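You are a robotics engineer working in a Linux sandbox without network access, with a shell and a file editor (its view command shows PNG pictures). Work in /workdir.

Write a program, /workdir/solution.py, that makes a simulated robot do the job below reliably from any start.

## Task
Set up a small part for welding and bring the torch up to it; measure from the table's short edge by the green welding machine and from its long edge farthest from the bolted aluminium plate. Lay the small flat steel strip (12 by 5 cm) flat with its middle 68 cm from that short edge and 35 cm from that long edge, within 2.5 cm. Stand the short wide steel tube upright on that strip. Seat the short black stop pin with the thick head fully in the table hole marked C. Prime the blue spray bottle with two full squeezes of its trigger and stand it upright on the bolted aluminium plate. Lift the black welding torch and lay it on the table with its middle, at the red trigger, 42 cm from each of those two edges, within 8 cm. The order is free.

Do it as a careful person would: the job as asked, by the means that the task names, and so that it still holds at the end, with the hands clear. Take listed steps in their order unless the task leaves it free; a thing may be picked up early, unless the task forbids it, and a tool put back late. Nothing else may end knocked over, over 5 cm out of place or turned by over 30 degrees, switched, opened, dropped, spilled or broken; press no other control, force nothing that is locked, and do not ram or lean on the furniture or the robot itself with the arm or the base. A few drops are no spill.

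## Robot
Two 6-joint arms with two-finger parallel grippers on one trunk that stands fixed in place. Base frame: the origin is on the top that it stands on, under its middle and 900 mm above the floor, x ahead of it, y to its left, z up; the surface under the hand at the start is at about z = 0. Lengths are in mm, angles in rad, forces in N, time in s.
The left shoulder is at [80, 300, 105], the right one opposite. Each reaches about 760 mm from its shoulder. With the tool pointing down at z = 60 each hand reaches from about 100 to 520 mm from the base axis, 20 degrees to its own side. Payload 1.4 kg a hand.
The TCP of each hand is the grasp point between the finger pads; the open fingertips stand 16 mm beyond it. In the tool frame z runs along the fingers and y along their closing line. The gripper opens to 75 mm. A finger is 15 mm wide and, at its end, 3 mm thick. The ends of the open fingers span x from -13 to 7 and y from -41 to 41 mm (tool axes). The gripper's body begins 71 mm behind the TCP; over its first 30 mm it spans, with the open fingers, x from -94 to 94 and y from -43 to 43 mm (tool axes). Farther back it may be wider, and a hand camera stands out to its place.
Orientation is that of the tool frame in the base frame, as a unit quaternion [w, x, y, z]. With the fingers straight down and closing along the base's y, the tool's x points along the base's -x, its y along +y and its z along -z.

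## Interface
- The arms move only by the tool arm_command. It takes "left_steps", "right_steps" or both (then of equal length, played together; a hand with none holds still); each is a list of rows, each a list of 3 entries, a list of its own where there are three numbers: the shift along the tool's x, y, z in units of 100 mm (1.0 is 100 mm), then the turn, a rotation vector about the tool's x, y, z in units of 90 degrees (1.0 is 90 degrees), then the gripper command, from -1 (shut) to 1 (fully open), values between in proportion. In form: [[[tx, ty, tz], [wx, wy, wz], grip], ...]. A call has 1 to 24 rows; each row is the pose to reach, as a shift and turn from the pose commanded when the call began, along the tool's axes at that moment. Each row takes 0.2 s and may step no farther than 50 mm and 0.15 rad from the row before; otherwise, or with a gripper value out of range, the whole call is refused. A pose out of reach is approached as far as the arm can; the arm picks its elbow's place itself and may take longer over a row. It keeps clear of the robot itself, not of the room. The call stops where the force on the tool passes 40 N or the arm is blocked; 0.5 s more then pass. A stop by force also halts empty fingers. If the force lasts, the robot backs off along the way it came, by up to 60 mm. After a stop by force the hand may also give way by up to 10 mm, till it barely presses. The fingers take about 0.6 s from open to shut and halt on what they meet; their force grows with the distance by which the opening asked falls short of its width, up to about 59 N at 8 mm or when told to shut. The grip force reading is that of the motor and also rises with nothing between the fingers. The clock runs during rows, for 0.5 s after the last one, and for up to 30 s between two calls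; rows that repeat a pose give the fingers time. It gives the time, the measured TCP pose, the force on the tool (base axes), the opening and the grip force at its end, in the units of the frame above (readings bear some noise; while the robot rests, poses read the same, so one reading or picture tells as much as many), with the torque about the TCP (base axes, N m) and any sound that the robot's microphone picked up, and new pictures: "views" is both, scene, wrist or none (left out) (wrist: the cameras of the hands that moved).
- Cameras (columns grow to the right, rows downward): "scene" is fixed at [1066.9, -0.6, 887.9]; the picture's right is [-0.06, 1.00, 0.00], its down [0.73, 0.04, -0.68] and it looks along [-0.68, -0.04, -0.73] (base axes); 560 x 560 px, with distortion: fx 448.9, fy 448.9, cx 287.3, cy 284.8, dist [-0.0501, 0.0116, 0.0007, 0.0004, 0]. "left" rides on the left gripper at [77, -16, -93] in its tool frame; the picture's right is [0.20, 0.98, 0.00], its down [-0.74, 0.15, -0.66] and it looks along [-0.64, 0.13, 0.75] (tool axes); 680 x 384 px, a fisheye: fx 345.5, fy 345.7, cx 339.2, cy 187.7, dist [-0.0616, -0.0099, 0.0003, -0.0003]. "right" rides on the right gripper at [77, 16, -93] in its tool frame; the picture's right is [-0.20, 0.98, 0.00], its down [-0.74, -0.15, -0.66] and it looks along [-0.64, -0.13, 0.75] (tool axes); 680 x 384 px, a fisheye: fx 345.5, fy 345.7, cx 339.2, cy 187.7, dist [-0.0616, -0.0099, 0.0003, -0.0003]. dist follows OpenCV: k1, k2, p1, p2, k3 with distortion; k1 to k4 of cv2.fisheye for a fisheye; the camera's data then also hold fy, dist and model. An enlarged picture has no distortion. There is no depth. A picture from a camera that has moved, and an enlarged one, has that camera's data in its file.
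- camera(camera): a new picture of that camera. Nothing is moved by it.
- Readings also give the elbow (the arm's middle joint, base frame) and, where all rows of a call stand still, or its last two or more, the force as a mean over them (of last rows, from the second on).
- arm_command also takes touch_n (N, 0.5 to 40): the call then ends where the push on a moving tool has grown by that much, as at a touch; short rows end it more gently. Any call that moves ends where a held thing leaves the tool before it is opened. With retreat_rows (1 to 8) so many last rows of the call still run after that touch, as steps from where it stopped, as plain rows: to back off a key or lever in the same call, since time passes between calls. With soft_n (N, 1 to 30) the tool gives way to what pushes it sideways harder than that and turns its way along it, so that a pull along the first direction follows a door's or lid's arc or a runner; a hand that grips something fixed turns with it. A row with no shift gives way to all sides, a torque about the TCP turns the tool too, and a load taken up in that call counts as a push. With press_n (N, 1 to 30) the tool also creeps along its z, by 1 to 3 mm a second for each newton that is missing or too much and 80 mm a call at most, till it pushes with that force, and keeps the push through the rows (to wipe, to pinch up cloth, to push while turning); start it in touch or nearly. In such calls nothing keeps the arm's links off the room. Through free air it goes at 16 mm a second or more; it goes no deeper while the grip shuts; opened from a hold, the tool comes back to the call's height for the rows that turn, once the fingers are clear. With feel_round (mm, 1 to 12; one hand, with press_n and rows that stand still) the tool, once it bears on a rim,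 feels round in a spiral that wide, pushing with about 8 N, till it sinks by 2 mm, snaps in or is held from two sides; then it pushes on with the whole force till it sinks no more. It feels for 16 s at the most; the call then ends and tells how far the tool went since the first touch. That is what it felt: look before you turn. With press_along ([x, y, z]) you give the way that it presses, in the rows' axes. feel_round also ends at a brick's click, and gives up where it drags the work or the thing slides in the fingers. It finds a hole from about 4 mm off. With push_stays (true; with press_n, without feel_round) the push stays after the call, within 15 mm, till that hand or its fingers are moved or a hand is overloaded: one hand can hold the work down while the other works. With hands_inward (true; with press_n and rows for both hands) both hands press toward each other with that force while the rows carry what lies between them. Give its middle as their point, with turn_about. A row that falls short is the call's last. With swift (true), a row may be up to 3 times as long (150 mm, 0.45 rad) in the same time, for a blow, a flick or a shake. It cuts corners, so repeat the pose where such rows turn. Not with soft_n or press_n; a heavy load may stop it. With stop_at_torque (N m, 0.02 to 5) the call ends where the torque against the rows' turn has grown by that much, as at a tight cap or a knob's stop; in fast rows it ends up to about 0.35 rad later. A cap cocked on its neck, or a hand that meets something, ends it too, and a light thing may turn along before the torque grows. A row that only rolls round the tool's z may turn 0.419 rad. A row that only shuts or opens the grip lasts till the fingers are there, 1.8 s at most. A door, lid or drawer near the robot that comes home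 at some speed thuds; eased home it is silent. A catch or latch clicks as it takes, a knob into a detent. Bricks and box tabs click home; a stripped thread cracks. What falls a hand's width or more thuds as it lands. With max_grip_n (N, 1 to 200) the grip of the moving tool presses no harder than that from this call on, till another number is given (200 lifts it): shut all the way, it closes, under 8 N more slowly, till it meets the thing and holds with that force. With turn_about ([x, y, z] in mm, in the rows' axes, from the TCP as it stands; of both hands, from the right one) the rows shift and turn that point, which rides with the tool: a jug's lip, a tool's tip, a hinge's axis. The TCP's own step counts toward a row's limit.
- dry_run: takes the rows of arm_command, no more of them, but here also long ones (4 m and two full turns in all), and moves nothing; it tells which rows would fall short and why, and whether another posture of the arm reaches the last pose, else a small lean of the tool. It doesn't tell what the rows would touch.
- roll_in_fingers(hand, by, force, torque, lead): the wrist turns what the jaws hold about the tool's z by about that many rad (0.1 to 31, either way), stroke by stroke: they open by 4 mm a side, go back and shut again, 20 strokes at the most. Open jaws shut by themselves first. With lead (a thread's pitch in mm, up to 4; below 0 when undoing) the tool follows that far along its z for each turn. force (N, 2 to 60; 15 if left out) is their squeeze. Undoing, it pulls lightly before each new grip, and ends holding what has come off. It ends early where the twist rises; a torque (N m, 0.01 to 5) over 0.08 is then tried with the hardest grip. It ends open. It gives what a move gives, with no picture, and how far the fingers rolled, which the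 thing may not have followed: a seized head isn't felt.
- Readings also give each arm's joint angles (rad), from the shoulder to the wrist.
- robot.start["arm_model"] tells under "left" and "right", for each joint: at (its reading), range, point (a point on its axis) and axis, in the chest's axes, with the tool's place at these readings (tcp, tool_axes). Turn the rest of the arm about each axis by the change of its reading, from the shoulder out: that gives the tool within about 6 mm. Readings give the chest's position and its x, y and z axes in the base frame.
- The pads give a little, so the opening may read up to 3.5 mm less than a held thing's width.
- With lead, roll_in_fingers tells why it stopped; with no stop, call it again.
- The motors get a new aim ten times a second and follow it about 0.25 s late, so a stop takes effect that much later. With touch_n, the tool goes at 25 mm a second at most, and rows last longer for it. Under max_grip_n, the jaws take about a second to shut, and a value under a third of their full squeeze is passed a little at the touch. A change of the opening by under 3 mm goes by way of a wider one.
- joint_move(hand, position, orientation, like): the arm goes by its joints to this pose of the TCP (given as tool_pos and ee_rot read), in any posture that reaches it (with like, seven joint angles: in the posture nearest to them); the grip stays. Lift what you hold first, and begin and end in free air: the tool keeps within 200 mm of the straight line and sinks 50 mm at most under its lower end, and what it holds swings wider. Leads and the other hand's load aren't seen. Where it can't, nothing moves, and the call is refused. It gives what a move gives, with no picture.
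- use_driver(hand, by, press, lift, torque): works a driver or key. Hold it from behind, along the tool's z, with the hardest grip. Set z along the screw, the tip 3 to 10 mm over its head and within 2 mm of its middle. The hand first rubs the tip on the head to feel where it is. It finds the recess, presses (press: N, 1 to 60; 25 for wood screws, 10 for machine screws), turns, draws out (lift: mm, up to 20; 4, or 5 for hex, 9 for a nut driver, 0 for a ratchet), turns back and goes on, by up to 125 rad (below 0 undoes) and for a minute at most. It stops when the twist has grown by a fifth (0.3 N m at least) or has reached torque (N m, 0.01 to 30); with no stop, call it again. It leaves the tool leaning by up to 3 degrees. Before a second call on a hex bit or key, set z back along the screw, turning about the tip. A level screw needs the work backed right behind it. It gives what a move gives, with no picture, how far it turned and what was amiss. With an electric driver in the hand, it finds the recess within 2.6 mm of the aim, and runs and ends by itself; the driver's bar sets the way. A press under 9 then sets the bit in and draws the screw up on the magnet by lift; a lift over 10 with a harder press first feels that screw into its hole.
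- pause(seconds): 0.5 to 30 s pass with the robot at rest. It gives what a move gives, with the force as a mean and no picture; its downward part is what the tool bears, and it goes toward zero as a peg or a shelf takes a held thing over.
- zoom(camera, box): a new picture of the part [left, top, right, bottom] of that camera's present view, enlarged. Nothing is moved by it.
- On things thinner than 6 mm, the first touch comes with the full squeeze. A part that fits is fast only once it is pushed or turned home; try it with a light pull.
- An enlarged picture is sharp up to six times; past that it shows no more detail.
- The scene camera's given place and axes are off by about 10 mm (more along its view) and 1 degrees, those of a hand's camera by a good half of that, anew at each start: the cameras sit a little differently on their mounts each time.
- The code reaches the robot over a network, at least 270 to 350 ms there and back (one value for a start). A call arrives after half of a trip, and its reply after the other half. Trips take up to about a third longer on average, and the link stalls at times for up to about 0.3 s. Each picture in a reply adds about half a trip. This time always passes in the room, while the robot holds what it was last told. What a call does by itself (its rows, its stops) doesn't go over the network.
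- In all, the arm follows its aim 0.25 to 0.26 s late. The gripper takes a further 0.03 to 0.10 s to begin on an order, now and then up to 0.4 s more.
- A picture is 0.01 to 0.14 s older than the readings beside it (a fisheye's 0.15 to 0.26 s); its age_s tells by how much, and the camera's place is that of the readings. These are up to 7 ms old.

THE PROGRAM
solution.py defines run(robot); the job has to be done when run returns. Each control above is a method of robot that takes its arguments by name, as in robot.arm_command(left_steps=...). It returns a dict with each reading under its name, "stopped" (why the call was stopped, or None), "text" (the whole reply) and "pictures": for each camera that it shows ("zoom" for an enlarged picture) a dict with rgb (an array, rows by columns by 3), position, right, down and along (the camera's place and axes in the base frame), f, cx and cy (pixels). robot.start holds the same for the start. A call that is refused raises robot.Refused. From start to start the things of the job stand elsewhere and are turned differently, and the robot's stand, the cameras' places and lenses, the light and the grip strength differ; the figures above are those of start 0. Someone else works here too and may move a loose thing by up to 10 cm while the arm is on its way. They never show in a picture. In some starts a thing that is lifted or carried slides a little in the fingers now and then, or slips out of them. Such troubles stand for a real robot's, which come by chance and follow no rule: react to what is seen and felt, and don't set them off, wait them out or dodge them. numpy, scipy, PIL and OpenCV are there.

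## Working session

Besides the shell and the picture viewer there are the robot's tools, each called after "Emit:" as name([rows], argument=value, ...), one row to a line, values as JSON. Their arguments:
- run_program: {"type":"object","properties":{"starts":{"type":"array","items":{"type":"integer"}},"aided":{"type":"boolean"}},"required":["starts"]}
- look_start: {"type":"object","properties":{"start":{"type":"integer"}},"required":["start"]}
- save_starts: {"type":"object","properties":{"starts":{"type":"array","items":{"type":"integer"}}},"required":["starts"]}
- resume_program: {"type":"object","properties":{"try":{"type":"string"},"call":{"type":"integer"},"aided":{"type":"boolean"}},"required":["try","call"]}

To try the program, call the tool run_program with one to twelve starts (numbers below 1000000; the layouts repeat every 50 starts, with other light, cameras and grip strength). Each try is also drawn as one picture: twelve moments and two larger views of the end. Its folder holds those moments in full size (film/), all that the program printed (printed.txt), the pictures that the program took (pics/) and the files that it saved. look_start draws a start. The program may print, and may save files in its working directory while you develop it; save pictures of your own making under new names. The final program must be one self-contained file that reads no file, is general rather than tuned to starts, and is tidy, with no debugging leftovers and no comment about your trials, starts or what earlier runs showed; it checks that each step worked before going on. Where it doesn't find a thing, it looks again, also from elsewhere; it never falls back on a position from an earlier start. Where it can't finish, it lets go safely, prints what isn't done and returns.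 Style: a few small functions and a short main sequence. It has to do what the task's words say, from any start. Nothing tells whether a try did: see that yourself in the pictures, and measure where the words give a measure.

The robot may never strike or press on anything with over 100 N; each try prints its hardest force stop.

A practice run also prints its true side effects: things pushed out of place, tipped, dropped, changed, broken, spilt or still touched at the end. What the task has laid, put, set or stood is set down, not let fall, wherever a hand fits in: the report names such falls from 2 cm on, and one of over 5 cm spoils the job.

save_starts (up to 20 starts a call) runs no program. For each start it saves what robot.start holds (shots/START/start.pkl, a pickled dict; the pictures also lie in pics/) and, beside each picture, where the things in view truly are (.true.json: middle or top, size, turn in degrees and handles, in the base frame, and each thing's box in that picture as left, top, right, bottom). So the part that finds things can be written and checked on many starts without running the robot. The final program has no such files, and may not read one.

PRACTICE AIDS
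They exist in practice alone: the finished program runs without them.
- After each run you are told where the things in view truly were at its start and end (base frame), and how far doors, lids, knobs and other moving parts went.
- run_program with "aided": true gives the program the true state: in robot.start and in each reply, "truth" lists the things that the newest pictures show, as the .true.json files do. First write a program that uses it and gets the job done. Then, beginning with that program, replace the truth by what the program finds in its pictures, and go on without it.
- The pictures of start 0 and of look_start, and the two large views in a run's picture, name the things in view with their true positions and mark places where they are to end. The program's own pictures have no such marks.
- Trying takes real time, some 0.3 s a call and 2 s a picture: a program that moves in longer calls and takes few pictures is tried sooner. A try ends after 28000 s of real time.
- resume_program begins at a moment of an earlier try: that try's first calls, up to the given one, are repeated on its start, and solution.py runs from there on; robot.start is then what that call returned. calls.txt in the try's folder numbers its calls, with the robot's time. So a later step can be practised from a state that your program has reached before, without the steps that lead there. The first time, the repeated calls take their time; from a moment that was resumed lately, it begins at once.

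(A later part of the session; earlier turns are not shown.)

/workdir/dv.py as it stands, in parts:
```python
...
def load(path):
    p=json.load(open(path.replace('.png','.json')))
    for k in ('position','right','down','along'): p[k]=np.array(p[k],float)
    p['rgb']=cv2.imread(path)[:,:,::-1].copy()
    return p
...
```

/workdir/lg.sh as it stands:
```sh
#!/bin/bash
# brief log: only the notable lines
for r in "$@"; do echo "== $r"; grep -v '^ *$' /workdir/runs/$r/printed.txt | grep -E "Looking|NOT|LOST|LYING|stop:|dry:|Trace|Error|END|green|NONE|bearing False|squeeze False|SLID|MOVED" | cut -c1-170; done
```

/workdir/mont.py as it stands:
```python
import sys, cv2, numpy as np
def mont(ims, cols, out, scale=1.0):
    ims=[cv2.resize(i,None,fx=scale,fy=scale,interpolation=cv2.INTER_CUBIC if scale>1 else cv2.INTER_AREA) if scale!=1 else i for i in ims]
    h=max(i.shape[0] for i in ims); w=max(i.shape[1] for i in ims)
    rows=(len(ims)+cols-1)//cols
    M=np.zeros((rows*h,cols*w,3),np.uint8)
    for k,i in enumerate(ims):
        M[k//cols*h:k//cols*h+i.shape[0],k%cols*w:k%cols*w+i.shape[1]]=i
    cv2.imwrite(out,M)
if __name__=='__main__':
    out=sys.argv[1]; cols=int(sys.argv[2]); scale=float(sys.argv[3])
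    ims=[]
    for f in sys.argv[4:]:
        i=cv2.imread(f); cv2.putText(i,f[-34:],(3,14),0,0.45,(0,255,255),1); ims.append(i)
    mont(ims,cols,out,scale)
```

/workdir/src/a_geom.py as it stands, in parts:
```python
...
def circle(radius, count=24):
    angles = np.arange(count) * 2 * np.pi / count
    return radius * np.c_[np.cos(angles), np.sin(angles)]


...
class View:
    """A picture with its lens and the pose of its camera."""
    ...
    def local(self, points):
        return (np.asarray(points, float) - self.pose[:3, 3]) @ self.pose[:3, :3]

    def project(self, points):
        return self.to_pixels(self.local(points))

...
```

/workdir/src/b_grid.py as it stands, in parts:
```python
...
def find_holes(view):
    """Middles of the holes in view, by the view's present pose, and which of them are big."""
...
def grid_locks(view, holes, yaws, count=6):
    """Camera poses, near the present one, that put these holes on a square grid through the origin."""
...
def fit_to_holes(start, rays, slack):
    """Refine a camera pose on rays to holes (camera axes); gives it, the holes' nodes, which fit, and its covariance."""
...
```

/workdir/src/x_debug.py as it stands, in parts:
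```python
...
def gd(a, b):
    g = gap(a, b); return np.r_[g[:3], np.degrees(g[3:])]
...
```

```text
truly, at the start (base frame, mm): welding torch middle [404.0, 38.0, 17.0], turned 118.0 degrees; welding table top [300.0, -60.0, 0.0], turned -90.0 degrees; short stop pin middle [230.0, -50.0, 32.0], turned -90.0 degrees; fixture hole marked C top [332.0, -237.0, -22.0], turned -90.0 degrees; steel coupon middle [266.0, -270.0, 3.0], turned 0.0 degrees; tube offcut middle [158.0, -186.0, 15.0], turned 2.0 degrees; anti-spatter spray middle [390.0, -372.0, 112.0], turned -37.0 degrees; anti-spatter spray trigger middle [366.0, -354.0, 180.0], turned to -0.0 degrees (shut 0.0, open 20.0); aluminium adapter plate top [596.0, -76.0, 13.0], turned -90.0 degrees; pliers handle middle [420.0, 372.0, 125.0], turned to 0.1 degrees (shut 0.0, open 24.0); welding pliers middle [390.0, 380.0, 107.0], turned -13.0 degrees; steel tool stand middle [403.0, 391.0, 59.0], turned -58.0 degrees; torch nozzle middle [337.0, -103.0, 17.0], turned 118.0 degrees; pendant power switch middle [262.0, -364.0, 64.0], turned to 12.0 degrees (shut -12.0, open 12.0); voltage trim knob middle [222.0, -364.0, 71.0], turned to -0.0 degrees (shut -90.0, open 90.0); low bench clamp pad middle [509.0, -449.0, 88.0], turned to -0.0 degrees (shut -25.0, open 35.0)
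truly, at the end (base frame, mm): welding torch middle [328.0, 135.0, 17.0], turned 99.0 degrees; welding table top [300.0, -60.0, 0.0], turned -90.0 degrees; short stop pin middle [332.0, -238.0, 10.0], turned -81.0 degrees; fixture hole marked C top [332.0, -237.0, -22.0], turned -90.0 degrees; steel coupon middle [250.0, -130.0, 3.0], turned 15.0 degrees; tube offcut middle [251.0, -131.0, 21.0], turned 2.0 degrees; anti-spatter spray middle [571.0, -88.0, 125.0], turned 7.0 degrees; anti-spatter spray trigger middle [541.0, -92.0, 193.0], turned to -0.0 degrees (shut 0.0, open 20.0); aluminium adapter plate top [596.0, -76.0, 13.0], turned -90.0 degrees; voltage trim knob middle [222.0, -364.0, 71.0], turned to -0.0 degrees (shut -90.0, open 90.0); pendant power switch middle [262.0, -364.0, 64.0], turned to 12.0 degrees (shut -12.0, open 12.0); arc enable button middle [182.0, -374.0, 61.0], slid to -0.0 (shut 0.0, open 2.0); clear button middle [183.0, -409.0, 63.0], slid to -0.0 (shut 0.0, open 2.0); welding pliers middle [390.0, 380.0, 107.0], turned -13.0 degrees; control pendant middle [231.0, -425.0, 33.0], turned -88.0 degrees; gas test button middle [185.0, -444.0, 61.0], slid to -0.0 (shut 0.0, open 2.0)
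truly, parts that move: anti-spatter spray trigger turns from 0 (shut) to 20 (open) degrees: -0 at the start, -0 to 20 on the way, -0 at the end; pliers handle turns from 0 (shut) to 24 (open) degrees: 0.1 at the start, 0.1 to 0.1 on the way, 0.1 at the end; pendant power switch turns from -12 (shut) to 12 (open) degrees: 12 at the start, 12 to 12 on the way, 12 at the end; voltage trim knob turns from -90 (shut) to 90 (open) degrees: -0 at the start, -0 to -0 on the way, -0 at the end; low bench clamp pad turns from -25 (shut) to 35 (open) degrees: -0 at the start, -0 to -0 on the way, -0 at the end; torch trigger turns from 0 (shut) to 9 (open) degrees: -0 at the start, -0 to -0 on the way, -0 at the end; jog direction switch turns from -12 (shut) to 12 (open) degrees: -12 at the start, -12 to -12 on the way, -12 at the end; emergency stop button slides from 0 (shut) to 5 (open) mm: 0 at the start, 0 to 0 on the way, 0 at the end

start 575: the program ran to its end; ended at 660 s after 301 calls; force stops 0; side effects: none; picture: runs/028_start575/film.png
truly, at the start (base frame, mm): welding torch middle [404.0, 138.0, 17.0], turned 118.0 degrees; welding table top [300.0, 40.0, 0.0], turned -90.0 degrees; short stop pin middle [230.0, 50.0, 32.0], turned -90.0 degrees; fixture hole marked C top [332.0, -137.0, -22.0], turned -90.0 degrees; steel coupon middle [246.0, -160.0, 3.0], turned 0.0 degrees; tube offcut middle [183.0, -108.0, 15.0], turned 88.0 degrees; anti-spatter spray middle [383.0, -237.0, 112.0], turned 49.0 degrees; anti-spatter spray trigger middle [363.0, -261.0, 180.0], turned to -0.0 degrees (shut 0.0, open 20.0); aluminium adapter plate top [596.0, 24.0, 13.0], turned -90.0 degrees; emergency stop button middle [262.0, -379.0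, 79.0], slid to 0.0 (shut 0.0, open 5.0); low bench clamp pad middle [509.0, -349.0, 88.0], turned to -0.0 degrees (shut -25.0, open 35.0); jog direction switch middle [227.0, -380.0, 64.0], turned to -12.0 degrees (shut -12.0, open 12.0); pliers handle middle [420.0, 472.0, 125.0], turned to 0.1 degrees (shut 0.0, open 24.0); low bench clamp arm middle [552.0, -430.0, 86.0], turned to 0.1 degrees (shut 0.0, open 28.0); welding pliers middle [390.0, 480.0, 107.0], turned -13.0 degrees; torch trigger middle [414.0, 141.0, 17.0], turned to -0.0 degrees (shut 0.0, open 9.0)
truly, at the end (base frame, mm): welding torch middle [322.0, 232.0, 17.0], turned 96.0 degrees; welding table top [300.0, 40.0, 0.0], turned -90.0 degrees; short stop pin middle [332.0, -137.0, 10.0], turned -88.0 degrees; fixture hole marked C top [332.0, -137.0, -22.0], turned -90.0 degrees; steel coupon middle [249.0, -31.0, 3.0], turned 15.0 degrees; tube offcut middle [249.0, -32.0, 21.0], turned 88.0 degrees; anti-spatter spray middle [570.0, -4.0, 125.0], turned 41.0 degrees; anti-spatter spray trigger middle [546.0, -24.0, 193.0], turned to -0.0 degrees (shut 0.0, open 20.0); aluminium adapter plate top [596.0, 24.0, 13.0], turned -90.0 degrees; voltage trim knob middle [222.0, -264.0, 71.0], turned to -0.0 degrees (shut -90.0, open 90.0); emergency stop button middle [262.0, -379.0, 79.0], slid to 0.0 (shut 0.0, open 5.0); clear button middle [183.0, -309.0, 63.0], slid to -0.0 (shut 0.0, open 2.0); pendant power switch middle [262.0, -264.0, 64.0], turned to 12.0 degrees (shut -12.0, open 12.0); gas test button middle [185.0, -344.0, 61.0], slid to -0.0 (shut 0.0, open 2.0); jog direction switch middle [227.0, -380.0, 64.0], turned to -12.0 degrees (shut -12.0, open 12.0); arc enable button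 middle [182.0, -274.0, 61.0], slid to -0.0 (shut 0.0, open 2.0)
truly, parts that move: anti-spatter spray trigger turns from 0 (shut) to 20 (open) degrees: -0 at the start, -0 to 20 on the way, -0 at the end; emergency stop button slides from 0 (shut) to 5 (open) mm: 0 at the start, 0 to 0 on the way, 0 at the end; low bench clamp pad turns from -25 (shut) to 35 (open) degrees: -0 at the start, -0 to -0 on the way, -0 at the end; jog direction switch turns from -12 (shut) to 12 (open) degrees: -12 at the start, -12 to -12 on the way, -12 at the end; pliers handle turns from 0 (shut) to 24 (open) degrees: 0.1 at the start, 0.1 to 0.1 on the way, 0.1 at the end; low bench clamp arm turns from 0 (shut) to 28 (open) degrees: 0.1 at the start, 0.1 to 0.1 on the way, 0.1 at the end; torch trigger turns from 0 (shut) to 9 (open) degrees: -0 at the start, -0 to -0 on the way, -0 at the end; wire jog button slides from 0 (shut) to 2 (open) mm: -0 at the start, -0 to -0 on the way, -0 at the end

start 628: the program ran to its end; ended at 19 s after 4 calls; force stops 0; side effects: none; picture: runs/028_start628/film.png
truly, at the start (base frame, mm): welding torch middle [404.0, 88.0, 17.0], turned 118.0 degrees; welding table top [300.0, -10.0, 0.0], turned -90.0 degrees; short stop pin middle [230.0, 0.0, 32.0], turned -90.0 degrees; fixture hole marked C top [332.0, -187.0, -22.0], turned -90.0 degrees; steel coupon middle [327.0, -176.0, 3.0], turned 0.0 degrees; tube offcut middle [221.0, -130.0, 15.0], turned -93.0 degrees; anti-spatter spray middle [438.0, -236.0, 112.0], turned 63.0 degrees; anti-spatter spray trigger middle [424.0, -263.0, 180.0], turned to -0.0 degrees (shut 0.0, open 20.0); aluminium adapter plate top [596.0, -26.0, 13.0], turned -90.0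 degrees; pendant power switch middle [262.0, -314.0, 64.0], turned to 12.0 degrees (shut -12.0, open 12.0); voltage trim knob middle [222.0, -314.0, 71.0], turned to -0.0 degrees (shut -90.0, open 90.0); pliers handle middle [420.0, 422.0, 125.0], turned to 0.1 degrees (shut 0.0, open 24.0); welding pliers middle [390.0, 430.0, 107.0], turned -13.0 degrees; arc enable button middle [182.0, -324.0, 61.0], slid to -0.0 (shut 0.0, open 2.0); emergency stop button middle [262.0, -429.0, 79.0], slid to 0.0 (shut 0.0, open 5.0); control pendant middle [231.0, -375.0, 33.0], turned -88.0 degrees
truly, at the end (base frame, mm): welding torch middle [404.0, 88.0, 17.0], turned 118.0 degrees; welding table top [300.0, -10.0, 0.0], turned -90.0 degrees; short stop pin middle [230.0, 0.0, 32.0], turned -90.0 degrees; fixture hole marked C top [332.0, -187.0, -22.0], turned -90.0 degrees; steel coupon middle [327.0, -176.0, 3.0], turned 0.0 degrees; tube offcut middle [221.0, -130.0, 15.0], turned -93.0 degrees; anti-spatter spray middle [438.0, -236.0, 112.0], turned 63.0 degrees; anti-spatter spray trigger middle [424.0, -263.0, 180.0], turned to -0.0 degrees (shut 0.0, open 20.0); aluminium adapter plate top [596.0, -26.0, 13.0], turned -90.0 degrees; pendant power switch middle [262.0, -314.0, 64.0], turned to 12.0 degrees (shut -12.0, open 12.0); voltage trim knob middle [222.0, -314.0, 71.0], turned to -0.0 degrees (shut -90.0, open 90.0); pliers handle middle [420.0, 422.0, 125.0], turned to 0.1 degrees (shut 0.0, open 24.0); welding pliers middle [390.0, 430.0, 107.0], turned -13.0 degrees; arc enable button middle [182.0, -324.0, 61.0], slid to -0.0 (shut 0.0, open 2.0); emergency stop button middle [262.0, -429.0, 79.0], slid to 0.0 (shut 0.0, open 5.0); control pendant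 middle [231.0, -375.0, 33.0], turned -88.0 degrees
truly, parts that move: anti-spatter spray trigger turns from 0 (shut) to 20 (open) degrees: -0 at the start, -0 to -0 on the way, -0 at the end; pendant power switch turns from -12 (shut) to 12 (open) degrees: 12 at the start, 12 to 12 on the way, 12 at the end; voltage trim knob turns from -90 (shut) to 90 (open) degrees: -0 at the start, -0 to -0 on the way, -0 at the end; pliers handle turns from 0 (shut) to 24 (open) degrees: 0.1 at the start, 0.1 to 0.1 on the way, 0.1 at the end; arc enable button slides from 0 (shut) to 2 (open) mm: -0 at the start, -0 to -0 on the way, -0 at the end; emergency stop button slides from 0 (shut) to 5 (open) mm: 0 at the start, 0 to 0 on the way, 0 at the end

start 673: the program ran to its end; ended at 938 s after 429 calls; force stops 0; side effects: none; picture: runs/028_start673/film.png
truly, at the start (base frame, mm): welding torch middle [404.0, 38.0, 17.0], turned 118.0 degrees; welding table top [300.0, -60.0, 0.0], turned -90.0 degrees; short stop pin middle [230.0, -50.0, 32.0], turned -90.0 degrees; fixture hole marked C top [332.0, -237.0, -22.0], turned -90.0 degrees; steel coupon middle [288.0, -206.0, 3.0], turned 0.0 degrees; tube offcut middle [150.0, -233.0, 15.0], turned 93.0 degrees; anti-spatter spray middle [362.0, -298.0, 112.0], turned -89.0 degrees; anti-spatter spray trigger middle [361.0, -267.0, 180.0], turned to -0.0 degrees (shut 0.0, open 20.0); aluminium adapter plate top [596.0, -76.0, 13.0], turned -90.0 degrees; pliers handle middle [420.0, 372.0, 125.0], turned to 0.1 degrees (shut 0.0, open 24.0); welding pliers middle [390.0, 380.0, 107.0], turned -13.0 degrees; torch nozzle middle [337.0, -103.0, 17.0], turned 118.0 degrees; steel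 tool stand middle [403.0, 391.0, 59.0], turned -58.0 degrees; pendant power switch middle [262.0, -364.0, 64.0], turned to 12.0 degrees (shut -12.0, open 12.0); torch trigger middle [414.0, 41.0, 17.0], turned to -0.0 degrees (shut 0.0, open 9.0); voltage trim knob middle [222.0, -364.0, 71.0], turned to -0.0 degrees (shut -90.0, open 90.0)
truly, at the end (base frame, mm): welding torch middle [323.0, 135.0, 17.0], turned 96.0 degrees; welding table top [300.0, -60.0, 0.0], turned -90.0 degrees; short stop pin middle [332.0, -238.0, 10.0], turned -171.0 degrees; fixture hole marked C top [332.0, -237.0, -22.0], turned -90.0 degrees; steel coupon middle [250.0, -130.0, 3.0], turned 16.0 degrees; tube offcut middle [251.0, -130.0, 21.0], turned 94.0 degrees; anti-spatter spray middle [559.0, -91.0, 125.0], turned 10.0 degrees; anti-spatter spray trigger middle [529.0, -97.0, 193.0], turned to -0.0 degrees (shut 0.0, open 20.0); aluminium adapter plate top [596.0, -76.0, 13.0], turned -90.0 degrees; voltage trim knob middle [222.0, -364.0, 71.0], turned to -0.0 degrees (shut -90.0, open 90.0); pendant power switch middle [262.0, -364.0, 64.0], turned to 12.0 degrees (shut -12.0, open 12.0); arc enable button middle [182.0, -374.0, 61.0], slid to -0.0 (shut 0.0, open 2.0); clear button middle [183.0, -409.0, 63.0], slid to -0.0 (shut 0.0, open 2.0); control pendant middle [231.0, -425.0, 33.0], turned -88.0 degrees; gas test button middle [185.0, -444.0, 61.0], slid to -0.0 (shut 0.0, open 2.0); welding pliers middle [390.0, 380.0, 107.0], turned -13.0 degrees
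truly, parts that move: anti-spatter spray trigger turns from 0 (shut) to 20 (open) degrees: -0 at the start, -0 to 20 on the way, -0 at the end; pliers handle turns from 0 (shut) to 24 (open) degrees: 0.1 at the start, 0.1 to 0.1 on the way, 0.1 at the end; pendant power switch turns from -12 (shut) to 12 (open) degrees: 12 at the start, 12 to 12 on the way, 12 at the end; torch trigger turns from 0 (shut) to 9 (open) degrees: -0 at the start, -0 to -0 on the way, -0 at the end; voltage trim knob turns from -90 (shut) to 90 (open) degrees: -0 at the start, -0 to -0 on the way, -0 at the end; raised bench clamp pad turns from -25 (shut) to 35 (open) degrees: -0 at the start, -0 to -0 on the way, -0 at the end; emergency stop button slides from 0 (shut) to 5 (open) mm: 0 at the start, 0 to 0 on the way, 0 at the end; jog direction switch turns from -12 (shut) to 12 (open) degrees: -12 at the start, -12 to -12 on the way, -12 at the end

start 706: the program ran to its end; ended at 19 s after 4 calls; force stops 0; side effects: none; picture: runs/028_start706/film.png
truly, at the start (base frame, mm): welding torch middle [404.0, 88.0, 17.0], turned 118.0 degrees; welding table top [300.0, -10.0, 0.0], turned -90.0 degrees; short stop pin middle [230.0, 0.0, 32.0], turned -90.0 degrees; fixture hole marked C top [332.0, -187.0, -22.0], turned -90.0 degrees; steel coupon middle [239.0, -219.0, 3.0], turned 0.0 degrees; tube offcut middle [180.0, -160.0, 15.0], turned -90.0 degrees; anti-spatter spray middle [440.0, -240.0, 112.0], turned 150.0 degrees; anti-spatter spray trigger middle [467.0, -256.0, 180.0], turned to -0.0 degrees (shut 0.0, open 20.0); aluminium adapter plate top [596.0, -26.0, 13.0], turned -90.0 degrees; pendant power switch middle [262.0, -314.0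, 64.0], turned to 12.0 degrees (shut -12.0, open 12.0); voltage trim knob middle [222.0, -314.0, 71.0], turned to -0.0 degrees (shut -90.0, open 90.0); pliers handle middle [420.0, 422.0, 125.0], turned to 0.1 degrees (shut 0.0, open 24.0); welding pliers middle [390.0, 430.0, 107.0], turned -13.0 degrees; arc enable button middle [182.0, -324.0, 61.0], slid to -0.0 (shut 0.0, open 2.0); emergency stop button middle [262.0, -429.0, 79.0], slid to 0.0 (shut 0.0, open 5.0); control pendant middle [231.0, -375.0, 33.0], turned -88.0 degrees
truly, at the end (base frame, mm): welding torch middle [404.0, 88.0, 17.0], turned 118.0 degrees; welding table top [300.0, -10.0, 0.0], turned -90.0 degrees; short stop pin middle [230.0, 0.0, 32.0], turned -90.0 degrees; fixture hole marked C top [332.0, -187.0, -22.0], turned -90.0 degrees; steel coupon middle [239.0, -219.0, 3.0], turned 0.0 degrees; tube offcut middle [180.0, -160.0, 15.0], turned -90.0 degrees; anti-spatter spray middle [440.0, -240.0, 112.0], turned 150.0 degrees; anti-spatter spray trigger middle [467.0, -256.0, 180.0], turned to -0.0 degrees (shut 0.0, open 20.0); aluminium adapter plate top [596.0, -26.0, 13.0], turned -90.0 degrees; pendant power switch middle [262.0, -314.0, 64.0], turned to 12.0 degrees (shut -12.0, open 12.0); voltage trim knob middle [222.0, -314.0, 71.0], turned to -0.0 degrees (shut -90.0, open 90.0); pliers handle middle [420.0, 422.0, 125.0], turned to 0.1 degrees (shut 0.0, open 24.0); welding pliers middle [390.0, 430.0, 107.0], turned -13.0 degrees; arc enable button middle [182.0, -324.0, 61.0], slid to -0.0 (shut 0.0, open 2.0); emergency stop button middle [262.0, -429.0, 79.0], slid to 0.0 (shut 0.0, open 5.0); control pendant middle [231.0, -375.0, 33.0], turned -88.0 degrees
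truly, parts that move: anti-spatter spray trigger turns from 0 (shut) to 20 (open) degrees: -0 at the start, -0 to -0 on the way, -0 at the end; pendant power switch turns from -12 (shut) to 12 (open) degrees: 12 at the start, 12 to 12 on the way, 12 at the end; voltage trim knob turns from -90 (shut) to 90 (open) degrees: -0 at the start, -0 to -0 on the way, -0 at the end; pliers handle turns from 0 (shut) to 24 (open) degrees: 0.1 at the start, 0.1 to 0.1 on the way, 0.1 at the end; arc enable button slides from 0 (shut) to 2 (open) mm: -0 at the start, -0 to -0 on the way, -0 at the end; emergency stop button slides from 0 (shut) to 5 (open) mm: 0 at the start, 0 to 0 on the way, 0 at the end

start 752: the program ran to its end; ended at 601 s after 261 calls; force stops 0; side effects: none; picture: runs/028_start752/film.png
truly, at the start (base frame, mm): welding torch middle [404.0, 38.0, 17.0], turned 118.0 degrees; welding table top [300.0, -60.0, 0.0], turned -90.0 degrees; short stop pin middle [230.0, -50.0, 32.0], turned -90.0 degrees; fixture hole marked C top [332.0, -237.0, -22.0], turned -90.0 degrees; steel coupon middle [277.0, -209.0, 3.0], turned 0.0 degrees; tube offcut middle [165.0, -225.0, 15.0], turned 91.0 degrees; anti-spatter spray middle [413.0, -242.0, 112.0], turned -178.0 degrees; anti-spatter spray trigger middle [444.0, -241.0, 180.0], turned to -0.0 degrees (shut 0.0, open 20.0); aluminium adapter plate top [596.0, -76.0, 13.0], turned -90.0 degrees; pliers handle middle [420.0, 372.0, 125.0], turned to 0.1 degrees (shut 0.0, open 24.0); welding pliers middle [390.0, 380.0, 107.0], turned -13.0 degrees; pendant power switch middle [262.0, -364.0, 64.0], turned to 12.0 degrees (shut -12.0, open 12.0); emergency stop button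 middle [262.0, -479.0, 79.0], slid to 0.0 (shut 0.0, open 5.0); low bench clamp pad middle [509.0, -449.0, 88.0], turned to -0.0 degrees (shut -25.0, open 35.0); steel tool stand middle [403.0, 391.0, 59.0], turned -58.0 degrees; voltage trim knob middle [222.0, -364.0, 71.0], turned to -0.0 degrees (shut -90.0, open 90.0)
truly, at the end (base frame, mm): welding torch middle [322.0, 131.0, 17.0], turned 96.0 degrees; welding table top [300.0, -60.0, 0.0], turned -90.0 degrees; short stop pin middle [332.0, -238.0, 10.0], turned -90.0 degrees; fixture hole marked C top [332.0, -237.0, -22.0], turned -90.0 degrees; steel coupon middle [250.0, -131.0, 3.0], turned 15.0 degrees; tube offcut middle [249.0, -130.0, 21.0], turned 91.0 degrees; anti-spatter spray middle [592.0, -84.0, 125.0], turned -164.0 degrees; anti-spatter spray trigger middle [621.0, -75.0, 193.0], turned to -0.0 degrees (shut 0.0, open 20.0); aluminium adapter plate top [596.0, -76.0, 13.0], turned -90.0 degrees; voltage trim knob middle [222.0, -364.0, 71.0], turned to -0.0 degrees (shut -90.0, open 90.0); pendant power switch middle [262.0, -364.0, 64.0], turned to 12.0 degrees (shut -12.0, open 12.0); arc enable button middle [182.0, -374.0, 61.0], slid to -0.0 (shut 0.0, open 2.0); clear button middle [183.0, -409.0, 63.0], slid to -0.0 (shut 0.0, open 2.0); control pendant middle [231.0, -425.0, 33.0], turned -88.0 degrees; gas test button middle [185.0, -444.0, 61.0], slid to -0.0 (shut 0.0, open 2.0); welding pliers middle [390.0, 380.0, 107.0], turned -13.0 degrees
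truly, parts that move: anti-spatter spray trigger turns from 0 (shut) to 20 (open) degrees: -0 at the start, -0 to 20 on the way, -0 at the end; pliers handle turns from 0 (shut) to 24 (open) degrees: 0.1 at the start, 0.1 to 0.1 on the way, 0.1 at the end; pendant power switch turns from -12 (shut) to 12 (open) degrees: 12 at the start, 12 to 12 on the way, 12 at the end; emergency stop button slides from 0 (shut) to 5 (open) mm: 0 at the start, 0 to 0 on the way, 0 at the end; low bench clamp pad turns from -25 (shut) to 35 (open) degrees: -0 at the start, -0 to -0 on the way, -0 at the end; voltage trim knob turns from -90 (shut) to 90 (open) degrees: -0 at the start, -0 to -0 on the way, -0 at the end; jog direction switch turns from -12 (shut) to 12 (open) degrees: -12 at the start, -12 to -12 on the way, -12 at the end; arc enable button slides from 0 (shut) to 2 (open) mm: -0 at the start, -0 to -0 on the way, -0 at the end
```

```bash
cd /workdir; for s in 628 706; do grep -v '^ *$' runs/028_start$s/printed.txt | head; ls runs/028_start$s/pics; done; ./lg.sh $(cd runs; ls -d 028_*) | grep -v "green\|bearing False"; python3 - <<'EOF'
import cv2,numpy as np
ims=[cv2.imread(f'/workdir/runs/028_start{s}/pics/000_scene.png') for s in (628,706)]
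cv2.imwrite('/workdir/viz/a.png',np.hstack(ims))
EOF
```

```text
Nothing is done: the table's holes are not to be seen
#4 0s END cpu 18
000_left.json
000_left.png
000_right.json
000_right.png
000_scene.json
000_scene.png
001_scene.json
001_scene.png
002_scene.json
002_scene.png
003_scene.json
003_scene.png
004_scene.json
004_scene.png
Nothing is done: the table's holes are not to be seen
#4 0s END cpu 18
000_left.json
000_left.png
000_right.json
000_right.png
000_scene.json
000_scene.png
001_scene.json
001_scene.png
002_scene.json
002_scene.png
003_scene.json
003_scene.png
004_scene.json
004_scene.png
== 028_start205
#253 544s END cpu 239
== 028_start257
#267 633s END cpu 311
== 028_start312
#264 628s END cpu 305
== 028_start363
#238 MOVED torch [7. 1. 0.] tilt 90 ['put_down', 'play']
#259 575s END cpu 258
== 028_start416
#265 581s END cpu 246
== 028_start467
#249 558s END cpu 255
== 028_start518
#5 0s ['look_over'] pendant LOST  searched
Looking again: the pin slipped out
#297 676s END cpu 322
== 028_start575
#5 0s ['look_over'] pendant LOST  searched
   #125 stop: stopped in row 2 (right hand): the held thing left the tool; the comma []
Looking again: the right hand was stopped on its way
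#281 MOVED torch [7. 2. 0.] tilt 90 ['put_down', 'play']
#301 660s END cpu 296
== 028_start628
#4 0s END cpu 18
== 028_start673
   #36 dry: right hand would fall short: row 1, 2, 3 (row 1: the arm would meet the robot's body; short by 31.0 mm and 0.611 rad; another post
Looking again: the pin slipped out
#228 531s ['look_over'] pin found 0.82 [-0.4 -1.4 -1. ] yaw 0.0 tilt 90 LYING searched
#228 531s grip pin NONE
#238 562s ['locate'] pin found 0.73 [-0.5 -2.6 -1. ] yaw 0.0 tilt 90 LYING 
#244 570s ['locate'] pin found 0.68 [-0.3 -3.  -1. ] yaw 0.0 tilt 90 LYING 
#249 577s ['locate'] pin found 0.72 [-0.3 -4.8 -1. ] yaw 0.0 tilt 90 LYING 
#266 616s grip pin NONE
#429 938s END cpu 418
== 028_start706
#4 0s END cpu 18
== 028_start752
#261 600s END cpu 296
```

View /workdir/viz/a.png

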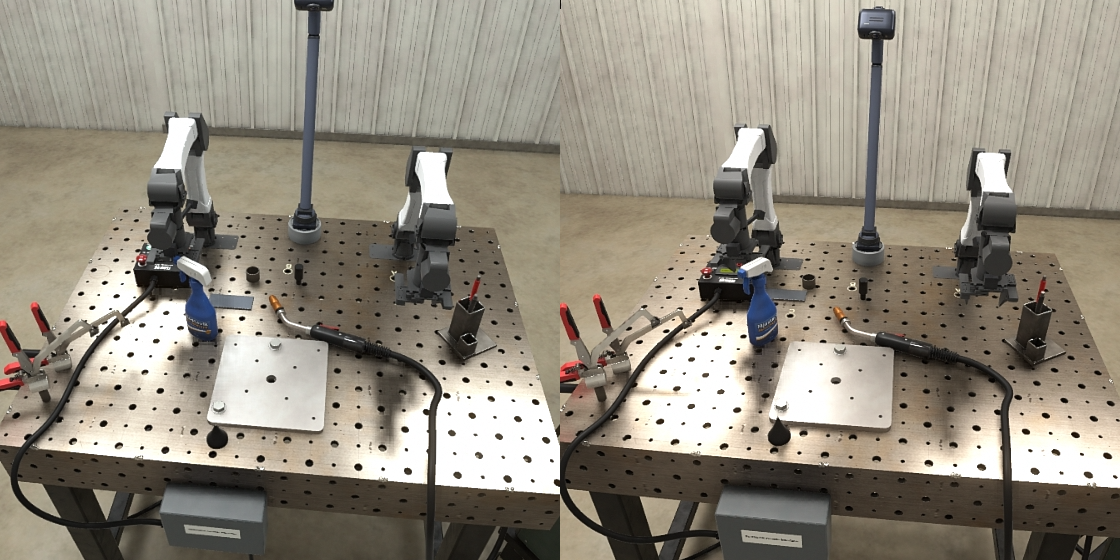

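```bash
cd /workdir && cat > t_x.py <<'EOF'
from off import *
ims=[]
for s in (628,706):
    p=load(f'runs/028_start{s}/pics/000_scene.png'); v=View(p); print(v.told[:3,3],v.told[:3,2]*100,v.focus,v.dist)
    holes,big=find_holes(v); print('holes',len(holes),big.sum())
    im=p['rgb'][:,:,::-1].copy()
    for a,b in zip(v.project(holes),big): cv2.circle(im,tuple(a.round().astype(int).tolist()),4,(0,255,0) if b else (0,0,255),1)
    rays=v.local(holes); yaws=np.radians(np.arange(-7.5,7.6,1.5))
    for lock in grid_locks(v,holes,yaws):
        f=fit_to_holes(fit_to_holes(lock,rays,12)[0],rays,5); print(gd(v.told,lock),gd(v.told,f[0]),f[2].sum())
    ims.append(im)
cv2.imwrite('viz/a.png',np.hstack(ims))
EOF
OMP_NUM_THREADS=1 python3 t_x.py
```

```text
[1417.3   69.3 1048.5] [-75.5  -7.  -65.2] [571. 571.] [-0.0501, 0.0116, 0.0007, 0.0004, 0]
holes 446 135
[12.2 16.9 12.   3.5  2.  -1.5] [11.9 21.9 -5.   3.2  2.4 -1.4] 40
[ 2.9 16.8 18.   3.5  1.5 -1.5] [-5.1 23.8  9.5  3.2  1.5 -1.3] 38
[21.4 16.9  6.   3.5  2.5 -1.5] [ 20.7  17.9 -12.4   3.4   3.   -1.5] 45
[ 21.3 -24.4   6.    3.    2.5  -1.5] [ 27.8 -25.2 -19.5   3.    3.3  -1.6] 47
[16.  16.6 18.   3.5  2.  -1.5] [17.6 16.4 -6.4  3.5  2.7 -1.5] 44
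[-20.2 -24.4   0.    3.    3.   -1.5] [-18.  -20.4 -25.7   2.8   3.7  -1.4] 52
[1515.6   68.   866.4] [-83.9  -7.4 -53.9] [556.7 556.7] [-0.0501, 0.0116, 0.0007, 0.0004, 0]
holes 415 114
[-20.7  18.9   6.    1.5   3.5   0. ] [-31.6  12.5 -17.7   1.6   4.   -0.3] 35
[-15.2  19.3  12.    1.5   3.5   0. ] [-17.6  17.3  15.5   1.4   3.4  -0.2] 19
[-20.7 -23.9   6.    1.    3.5   0. ] [-33.9 -26.7 -13.8   1.    3.8  -0.1] 35
[23.5 11.2  0.   0.   3.5  1.5] [ 12.2  18.1 -17.9  -0.5   3.8   1.5] 31
[24.6 18.6  0.   1.5  3.5  0. ] [  8.7  23.6 -22.1   1.1   3.8  -0. ] 35
[-9.8 19.5 18.   1.5  3.5  0. ] [-7.4  9.6 30.8  1.7  3.1 -0.4] 31
```

View /workdir/viz/a.png

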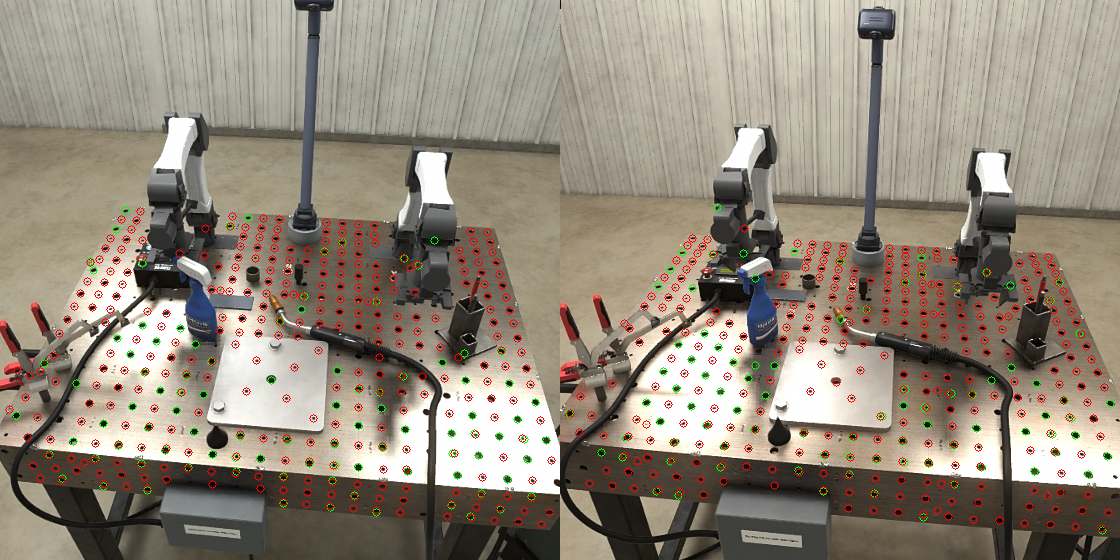

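```bash
cd /workdir && ls shots | wc -l; ls shots | tr '\n' ' '; python3 - <<'EOF'
import glob,json,numpy as np
rows=[]
for f in sorted(glob.glob('/workdir/runs/*_start*/pics/000_scene.json'))+glob.glob('/workdir/shots/*/pics/000_scene.json'):
    j=json.load(open(f)); 
    s=f.split('/')[-3].split('start')[-1]
    rows.append((int(s),)+tuple(np.round(j['position']))+(round(j['f']),))
rows=sorted(set(rows),key=lambda r:(r[0]%50,r[0]))
for L in range(30): print(L,' '.join('%d:(%d,%d,%d,f%d)'%r for r in rows if r[0]%50==L))
EOF
```

```text
30
0 1 10 11 12 13 14 15 16 17 18 19 2 20 21 22 23 24 25 26 27 28 29 3 4 5 6 7 8 9 0 0:(1067,-1,888,f449)
1 1:(1385,33,1041,f666) 101:(1073,51,864,f440)
2 2:(1141,116,771,f435) 52:(1085,266,784,f544) 752:(1074,515,1182,f595)
3 3:(1378,-499,931,f716) 53:(1101,-237,832,f598)
4 4:(225,-1200,971,f716) 54:(236,-1159,1028,f716)
5 5:(967,217,950,f446) 205:(107,568,1018,f489)
6 6:(900,307,974,f454) 706:(1516,68,866,f557)
7 7:(1308,425,1060,f567) 257:(1002,78,963,f452)
8 8:(876,426,926,f459) 58:(1120,275,752,f544)
9 9:(-40,733,1300,f631)
10 10:(1192,124,732,f527) 60:(1189,208,1246,f567)
11 11:(1056,544,1210,f596)
12 12:(1212,236,1236,f573) 312:(1138,405,707,f447)
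13 13:(186,594,978,f492) 363:(935,157,989,f451)
14 14:(1355,399,1000,f558) 64:(1167,270,698,f486)
15 15:(1105,-1,833,f443)
16 16:(-423,1091,1430,f716) 66:(1179,110,731,f527) 416:(-224,854,1172,f665)
17 17:(928,376,912,f453) 467:(654,816,1236,f716)
18 18:(873,172,1018,f451) 68:(872,194,1012,f452) 518:(886,163,1011,f450)
19 19:(889,415,940,f463)
20 20:(1010,554,733,f460)
21 21:(1092,705,1100,f601) 71:(1091,276,800,f433)
22 22:(-83,702,1304,f646)
23 23:(773,589,1310,f697) 73:(1159,226,687,f428) 123:(808,468,913,f483) 673:(588,477,1018,f561)
24 24:(1005,120,933,f444)
25 25:(1159,-75,766,f455) 75:(1072,-308,793,f582) 575:(1021,-325,842,f591)
26 26:(1006,272,899,f445)
27 27:(844,408,966,f465)
28 28:(1180,-250,1258,f716) 628:(1417,69,1048,f571)
29 29:(845,320,1024,f462) 79:(1334,145,1133,f569)
```

Emit:
save_starts(starts=[1000,1001,1002,1003,1004,1005,1006,1007,1008,1009,1010,1011,1012,1013,1014,1015,1016,1017,1018,1019])

```text
shots/1000: start.pkl, pics/000_scene.true.json, pics/000_right.true.json, pics/000_left.true.json
shots/1001: start.pkl, pics/000_scene.true.json, pics/000_right.true.json, pics/000_left.true.json
shots/1002: start.pkl, pics/000_scene.true.json, pics/000_right.true.json, pics/000_left.true.json
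shots/1003: start.pkl, pics/000_scene.true.json, pics/000_right.true.json, pics/000_left.true.json
shots/1004: start.pkl, pics/000_scene.true.json, pics/000_right.true.json, pics/000_left.true.json
shots/1005: start.pkl, pics/000_scene.true.json, pics/000_right.true.json, pics/000_left.true.json
shots/1006: start.pkl, pics/000_scene.true.json, pics/000_right.true.json, pics/000_left.true.json
shots/1007: start.pkl, pics/000_scene.true.json, pics/000_right.true.json, pics/000_left.true.json
shots/1008: start.pkl, pics/000_scene.true.json, pics/000_right.true.json, pics/000_left.true.json
shots/1009: start.pkl, pics/000_scene.true.json, pics/000_right.true.json, pics/000_left.true.json
shots/1010: start.pkl, pics/000_scene.true.json, pics/000_right.true.json, pics/000_left.true.json
shots/1011: start.pkl, pics/000_scene.true.json, pics/000_right.true.json, pics/000_left.true.json
shots/1012: start.pkl, pics/000_scene.true.json, pics/000_right.true.json, pics/000_left.true.json
shots/1013: start.pkl, pics/000_scene.true.json, pics/000_right.true.json, pics/000_left.true.json
shots/1014: start.pkl, pics/000_scene.true.json, pics/000_right.true.json, pics/000_left.true.json
shots/1015: start.pkl, pics/000_scene.true.json, pics/000_right.true.json, pics/000_left.true.json
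shots/1016: start.pkl, pics/000_scene.true.json, pics/000_right.true.json, pics/000_left.true.json
shots/1017: start.pkl, pics/000_scene.true.json, pics/000_right.true.json, pics/000_left.true.json
shots/1018: start.pkl, pics/000_scene.true.json, pics/000_right.true.json, pics/000_left.true.json
shots/1019: start.pkl, pics/000_scene.true.json, pics/000_right.true.json, pics/000_left.true.json
```

Emit:
save_starts(starts=[1020,1021,1022,1023,1024,1025,1026,1027,1028,1029,1050,1051,1052,1053,1054,1055,1056,1057,1058,1059])

```text
shots/1020: start.pkl, pics/000_scene.true.json, pics/000_right.true.json, pics/000_left.true.json
shots/1021: start.pkl, pics/000_scene.true.json, pics/000_right.true.json, pics/000_left.true.json
shots/1022: start.pkl, pics/000_scene.true.json, pics/000_right.true.json, pics/000_left.true.json
shots/1023: start.pkl, pics/000_scene.true.json, pics/000_right.true.json, pics/000_left.true.json
shots/1024: start.pkl, pics/000_scene.true.json, pics/000_right.true.json, pics/000_left.true.json
shots/1025: start.pkl, pics/000_scene.true.json, pics/000_right.true.json, pics/000_left.true.json
shots/1026: start.pkl, pics/000_scene.true.json, pics/000_right.true.json, pics/000_left.true.json
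shots/1027: start.pkl, pics/000_scene.true.json, pics/000_right.true.json, pics/000_left.true.json
shots/1028: start.pkl, pics/000_scene.true.json, pics/000_right.true.json, pics/000_left.true.json
shots/1029: start.pkl, pics/000_scene.true.json, pics/000_right.true.json, pics/000_left.true.json
shots/1050: start.pkl, pics/000_scene.true.json, pics/000_right.true.json, pics/000_left.true.json
shots/1051: start.pkl, pics/000_scene.true.json, pics/000_right.true.json, pics/000_left.true.json
shots/1052: start.pkl, pics/000_scene.true.json, pics/000_right.true.json, pics/000_left.true.json
shots/1053: start.pkl, pics/000_scene.true.json, pics/000_right.true.json, pics/000_left.true.json
shots/1054: start.pkl, pics/000_scene.true.json, pics/000_right.true.json, pics/000_left.true.json
shots/1055: start.pkl, pics/000_scene.true.json, pics/000_right.true.json, pics/000_left.true.json
shots/1056: start.pkl, pics/000_scene.true.json, pics/000_right.true.json, pics/000_left.true.json
shots/1057: start.pkl, pics/000_scene.true.json, pics/000_right.true.json, pics/000_left.true.json
shots/1058: start.pkl, pics/000_scene.true.json, pics/000_right.true.json, pics/000_left.true.json
shots/1059: start.pkl, pics/000_scene.true.json, pics/000_right.true.json, pics/000_left.true.json
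```

Emit:
save_starts(starts=[1060,1061,1062,1063,1064,1065,1066,1067,1068,1069,1070,1071,1072,1073,1074,1075,1076,1077,1078,1079])

```text
shots/1060: start.pkl, pics/000_scene.true.json, pics/000_right.true.json, pics/000_left.true.json
shots/1061: start.pkl, pics/000_scene.true.json, pics/000_right.true.json, pics/000_left.true.json
shots/1062: start.pkl, pics/000_scene.true.json, pics/000_right.true.json, pics/000_left.true.json
shots/1063: start.pkl, pics/000_scene.true.json, pics/000_right.true.json, pics/000_left.true.json
shots/1064: start.pkl, pics/000_scene.true.json, pics/000_right.true.json, pics/000_left.true.json
shots/1065: start.pkl, pics/000_scene.true.json, pics/000_right.true.json, pics/000_left.true.json
shots/1066: start.pkl, pics/000_scene.true.json, pics/000_right.true.json, pics/000_left.true.json
shots/1067: start.pkl, pics/000_scene.true.json, pics/000_right.true.json, pics/000_left.true.json
shots/1068: start.pkl, pics/000_scene.true.json, pics/000_right.true.json, pics/000_left.true.json
shots/1069: start.pkl, pics/000_scene.true.json, pics/000_right.true.json, pics/000_left.true.json
shots/1070: start.pkl, pics/000_scene.true.json, pics/000_right.true.json, pics/000_left.true.json
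shots/1071: start.pkl, pics/000_scene.true.json, pics/000_right.true.json, pics/000_left.true.json
shots/1072: start.pkl, pics/000_scene.true.json, pics/000_right.true.json, pics/000_left.true.json
shots/1073: start.pkl, pics/000_scene.true.json, pics/000_right.true.json, pics/000_left.true.json
shots/1074: start.pkl, pics/000_scene.true.json, pics/000_right.true.json, pics/000_left.true.json
shots/1075: start.pkl, pics/000_scene.true.json, pics/000_right.true.json, pics/000_left.true.json
shots/1076: start.pkl, pics/000_scene.true.json, pics/000_right.true.json, pics/000_left.true.json
shots/1077: start.pkl, pics/000_scene.true.json, pics/000_right.true.json, pics/000_left.true.json
shots/1078: start.pkl, pics/000_scene.true.json, pics/000_right.true.json, pics/000_left.true.json
shots/1079: start.pkl, pics/000_scene.true.json, pics/000_right.true.json, pics/000_left.true.json
```

Emit:
save_starts(starts=[1100,1101,1102,1103,1104,1105,1106,1107,1108,1109,1110,1111,1112,1113,1114,1115,1116,1117,1118,1119])

```text
shots/1100: start.pkl, pics/000_scene.true.json, pics/000_right.true.json, pics/000_left.true.json
shots/1101: start.pkl, pics/000_scene.true.json, pics/000_right.true.json, pics/000_left.true.json
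shots/1102: start.pkl, pics/000_scene.true.json, pics/000_right.true.json, pics/000_left.true.json
shots/1103: start.pkl, pics/000_scene.true.json, pics/000_right.true.json, pics/000_left.true.json
shots/1104: start.pkl, pics/000_scene.true.json, pics/000_right.true.json, pics/000_left.true.json
shots/1105: start.pkl, pics/000_scene.true.json, pics/000_right.true.json, pics/000_left.true.json
shots/1106: start.pkl, pics/000_scene.true.json, pics/000_right.true.json, pics/000_left.true.json
shots/1107: start.pkl, pics/000_scene.true.json, pics/000_right.true.json, pics/000_left.true.json
shots/1108: start.pkl, pics/000_scene.true.json, pics/000_right.true.json, pics/000_left.true.json
shots/1109: start.pkl, pics/000_scene.true.json, pics/000_right.true.json, pics/000_left.true.json
shots/1110: start.pkl, pics/000_scene.true.json, pics/000_right.true.json, pics/000_left.true.json
shots/1111: start.pkl, pics/000_scene.true.json, pics/000_right.true.json, pics/000_left.true.json
shots/1112: start.pkl, pics/000_scene.true.json, pics/000_right.true.json, pics/000_left.true.json
shots/1113: start.pkl, pics/000_scene.true.json, pics/000_right.true.json, pics/000_left.true.json
shots/1114: start.pkl, pics/000_scene.true.json, pics/000_right.true.json, pics/000_left.true.json
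shots/1115: start.pkl, pics/000_scene.true.json, pics/000_right.true.json, pics/000_left.true.json
shots/1116: start.pkl, pics/000_scene.true.json, pics/000_right.true.json, pics/000_left.true.json
shots/1117: start.pkl, pics/000_scene.true.json, pics/000_right.true.json, pics/000_left.true.json
shots/1118: start.pkl, pics/000_scene.true.json, pics/000_right.true.json, pics/000_left.true.json
shots/1119: start.pkl, pics/000_scene.true.json, pics/000_right.true.json, pics/000_left.true.json
```

Emit:
save_starts(starts=[1120,1121,1122,1123,1124,1125,1126,1127,1128,1129,1150,1151,1152,1153,1154,1155,1156,1157,1158,1159])

```text
shots/1120: start.pkl, pics/000_scene.true.json, pics/000_right.true.json, pics/000_left.true.json
shots/1121: start.pkl, pics/000_scene.true.json, pics/000_right.true.json, pics/000_left.true.json
shots/1122: start.pkl, pics/000_scene.true.json, pics/000_right.true.json, pics/000_left.true.json
shots/1123: start.pkl, pics/000_scene.true.json, pics/000_right.true.json, pics/000_left.true.json
shots/1124: start.pkl, pics/000_scene.true.json, pics/000_right.true.json, pics/000_left.true.json
shots/1125: start.pkl, pics/000_scene.true.json, pics/000_right.true.json, pics/000_left.true.json
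shots/1126: start.pkl, pics/000_scene.true.json, pics/000_right.true.json, pics/000_left.true.json
shots/1127: start.pkl, pics/000_scene.true.json, pics/000_right.true.json, pics/000_left.true.json
shots/1128: start.pkl, pics/000_scene.true.json, pics/000_right.true.json, pics/000_left.true.json
shots/1129: start.pkl, pics/000_scene.true.json, pics/000_right.true.json, pics/000_left.true.json
shots/1150: start.pkl, pics/000_scene.true.json, pics/000_right.true.json, pics/000_left.true.json
shots/1151: start.pkl, pics/000_scene.true.json, pics/000_right.true.json, pics/000_left.true.json
shots/1152: start.pkl, pics/000_scene.true.json, pics/000_right.true.json, pics/000_left.true.json
shots/1153: start.pkl, pics/000_scene.true.json, pics/000_right.true.json, pics/000_left.true.json
shots/1154: start.pkl, pics/000_scene.true.json, pics/000_right.true.json, pics/000_left.true.json
shots/1155: start.pkl, pics/000_scene.true.json, pics/000_right.true.json, pics/000_left.true.json
shots/1156: start.pkl, pics/000_scene.true.json, pics/000_right.true.json, pics/000_left.true.json
shots/1157: start.pkl, pics/000_scene.true.json, pics/000_right.true.json, pics/000_left.true.json
shots/1158: start.pkl, pics/000_scene.true.json, pics/000_right.true.json, pics/000_left.true.json
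shots/1159: start.pkl, pics/000_scene.true.json, pics/000_right.true.json, pics/000_left.true.json
```

Emit:
save_starts(starts=[1160,1161,1162,1163,1164,1165,1166,1167,1168,1169,1170,1171,1172,1173,1174,1175,1176,1177,1178,1179])

```text
shots/1160: start.pkl, pics/000_scene.true.json, pics/000_right.true.json, pics/000_left.true.json
shots/1161: start.pkl, pics/000_scene.true.json, pics/000_right.true.json, pics/000_left.true.json
shots/1162: start.pkl, pics/000_scene.true.json, pics/000_right.true.json, pics/000_left.true.json
shots/1163: start.pkl, pics/000_scene.true.json, pics/000_right.true.json, pics/000_left.true.json
shots/1164: start.pkl, pics/000_scene.true.json, pics/000_right.true.json, pics/000_left.true.json
shots/1165: start.pkl, pics/000_scene.true.json, pics/000_right.true.json, pics/000_left.true.json
shots/1166: start.pkl, pics/000_scene.true.json, pics/000_right.true.json, pics/000_left.true.json
shots/1167: start.pkl, pics/000_scene.true.json, pics/000_right.true.json, pics/000_left.true.json
shots/1168: start.pkl, pics/000_scene.true.json, pics/000_right.true.json, pics/000_left.true.json
shots/1169: start.pkl, pics/000_scene.true.json, pics/000_right.true.json, pics/000_left.true.json
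shots/1170: start.pkl, pics/000_scene.true.json, pics/000_right.true.json, pics/000_left.true.json
shots/1171: start.pkl, pics/000_scene.true.json, pics/000_right.true.json, pics/000_left.true.json
shots/1172: start.pkl, pics/000_scene.true.json, pics/000_right.true.json, pics/000_left.true.json
shots/1173: start.pkl, pics/000_scene.true.json, pics/000_right.true.json, pics/000_left.true.json
shots/1174: start.pkl, pics/000_scene.true.json, pics/000_right.true.json, pics/000_left.true.json
shots/1175: start.pkl, pics/000_scene.true.json, pics/000_right.true.json, pics/000_left.true.json
shots/1176: start.pkl, pics/000_scene.true.json, pics/000_right.true.json, pics/000_left.true.json
shots/1177: start.pkl, pics/000_scene.true.json, pics/000_right.true.json, pics/000_left.true.json
shots/1178: start.pkl, pics/000_scene.true.json, pics/000_right.true.json, pics/000_left.true.json
shots/1179: start.pkl, pics/000_scene.true.json, pics/000_right.true.json, pics/000_left.true.json
```

Emit:
save_starts(starts=[628,706,1200,1201,1202,1203,1204,1205,1206,1207,1208,1209,1210,1211,1212,1213,1214,1215,1216,1217])

```text
shots/628: start.pkl, pics/000_scene.true.json, pics/000_right.true.json, pics/000_left.true.json
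shots/706: start.pkl, pics/000_scene.true.json, pics/000_right.true.json, pics/000_left.true.json
shots/1200: start.pkl, pics/000_scene.true.json, pics/000_right.true.json, pics/000_left.true.json
shots/1201: start.pkl, pics/000_scene.true.json, pics/000_right.true.json, pics/000_left.true.json
shots/1202: start.pkl, pics/000_scene.true.json, pics/000_right.true.json, pics/000_left.true.json
shots/1203: start.pkl, pics/000_scene.true.json, pics/000_right.true.json, pics/000_left.true.json
shots/1204: start.pkl, pics/000_scene.true.json, pics/000_right.true.json, pics/000_left.true.json
shots/1205: start.pkl, pics/000_scene.true.json, pics/000_right.true.json, pics/000_left.true.json
shots/1206: start.pkl, pics/000_scene.true.json, pics/000_right.true.json, pics/000_left.true.json
shots/1207: start.pkl, pics/000_scene.true.json, pics/000_right.true.json, pics/000_left.true.json
shots/1208: start.pkl, pics/000_scene.true.json, pics/000_right.true.json, pics/000_left.true.json
shots/1209: start.pkl, pics/000_scene.true.json, pics/000_right.true.json, pics/000_left.true.json
shots/1210: start.pkl, pics/000_scene.true.json, pics/000_right.true.json, pics/000_left.true.json
shots/1211: start.pkl, pics/000_scene.true.json, pics/000_right.true.json, pics/000_left.true.json
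shots/1212: start.pkl, pics/000_scene.true.json, pics/000_right.true.json, pics/000_left.true.json
shots/1213: start.pkl, pics/000_scene.true.json, pics/000_right.true.json, pics/000_left.true.json
shots/1214: start.pkl, pics/000_scene.true.json, pics/000_right.true.json, pics/000_left.true.json
shots/1215: start.pkl, pics/000_scene.true.json, pics/000_right.true.json, pics/000_left.true.json
shots/1216: start.pkl, pics/000_scene.true.json, pics/000_right.true.json, pics/000_left.true.json
shots/1217: start.pkl, pics/000_scene.true.json, pics/000_right.true.json, pics/000_left.true.json
```

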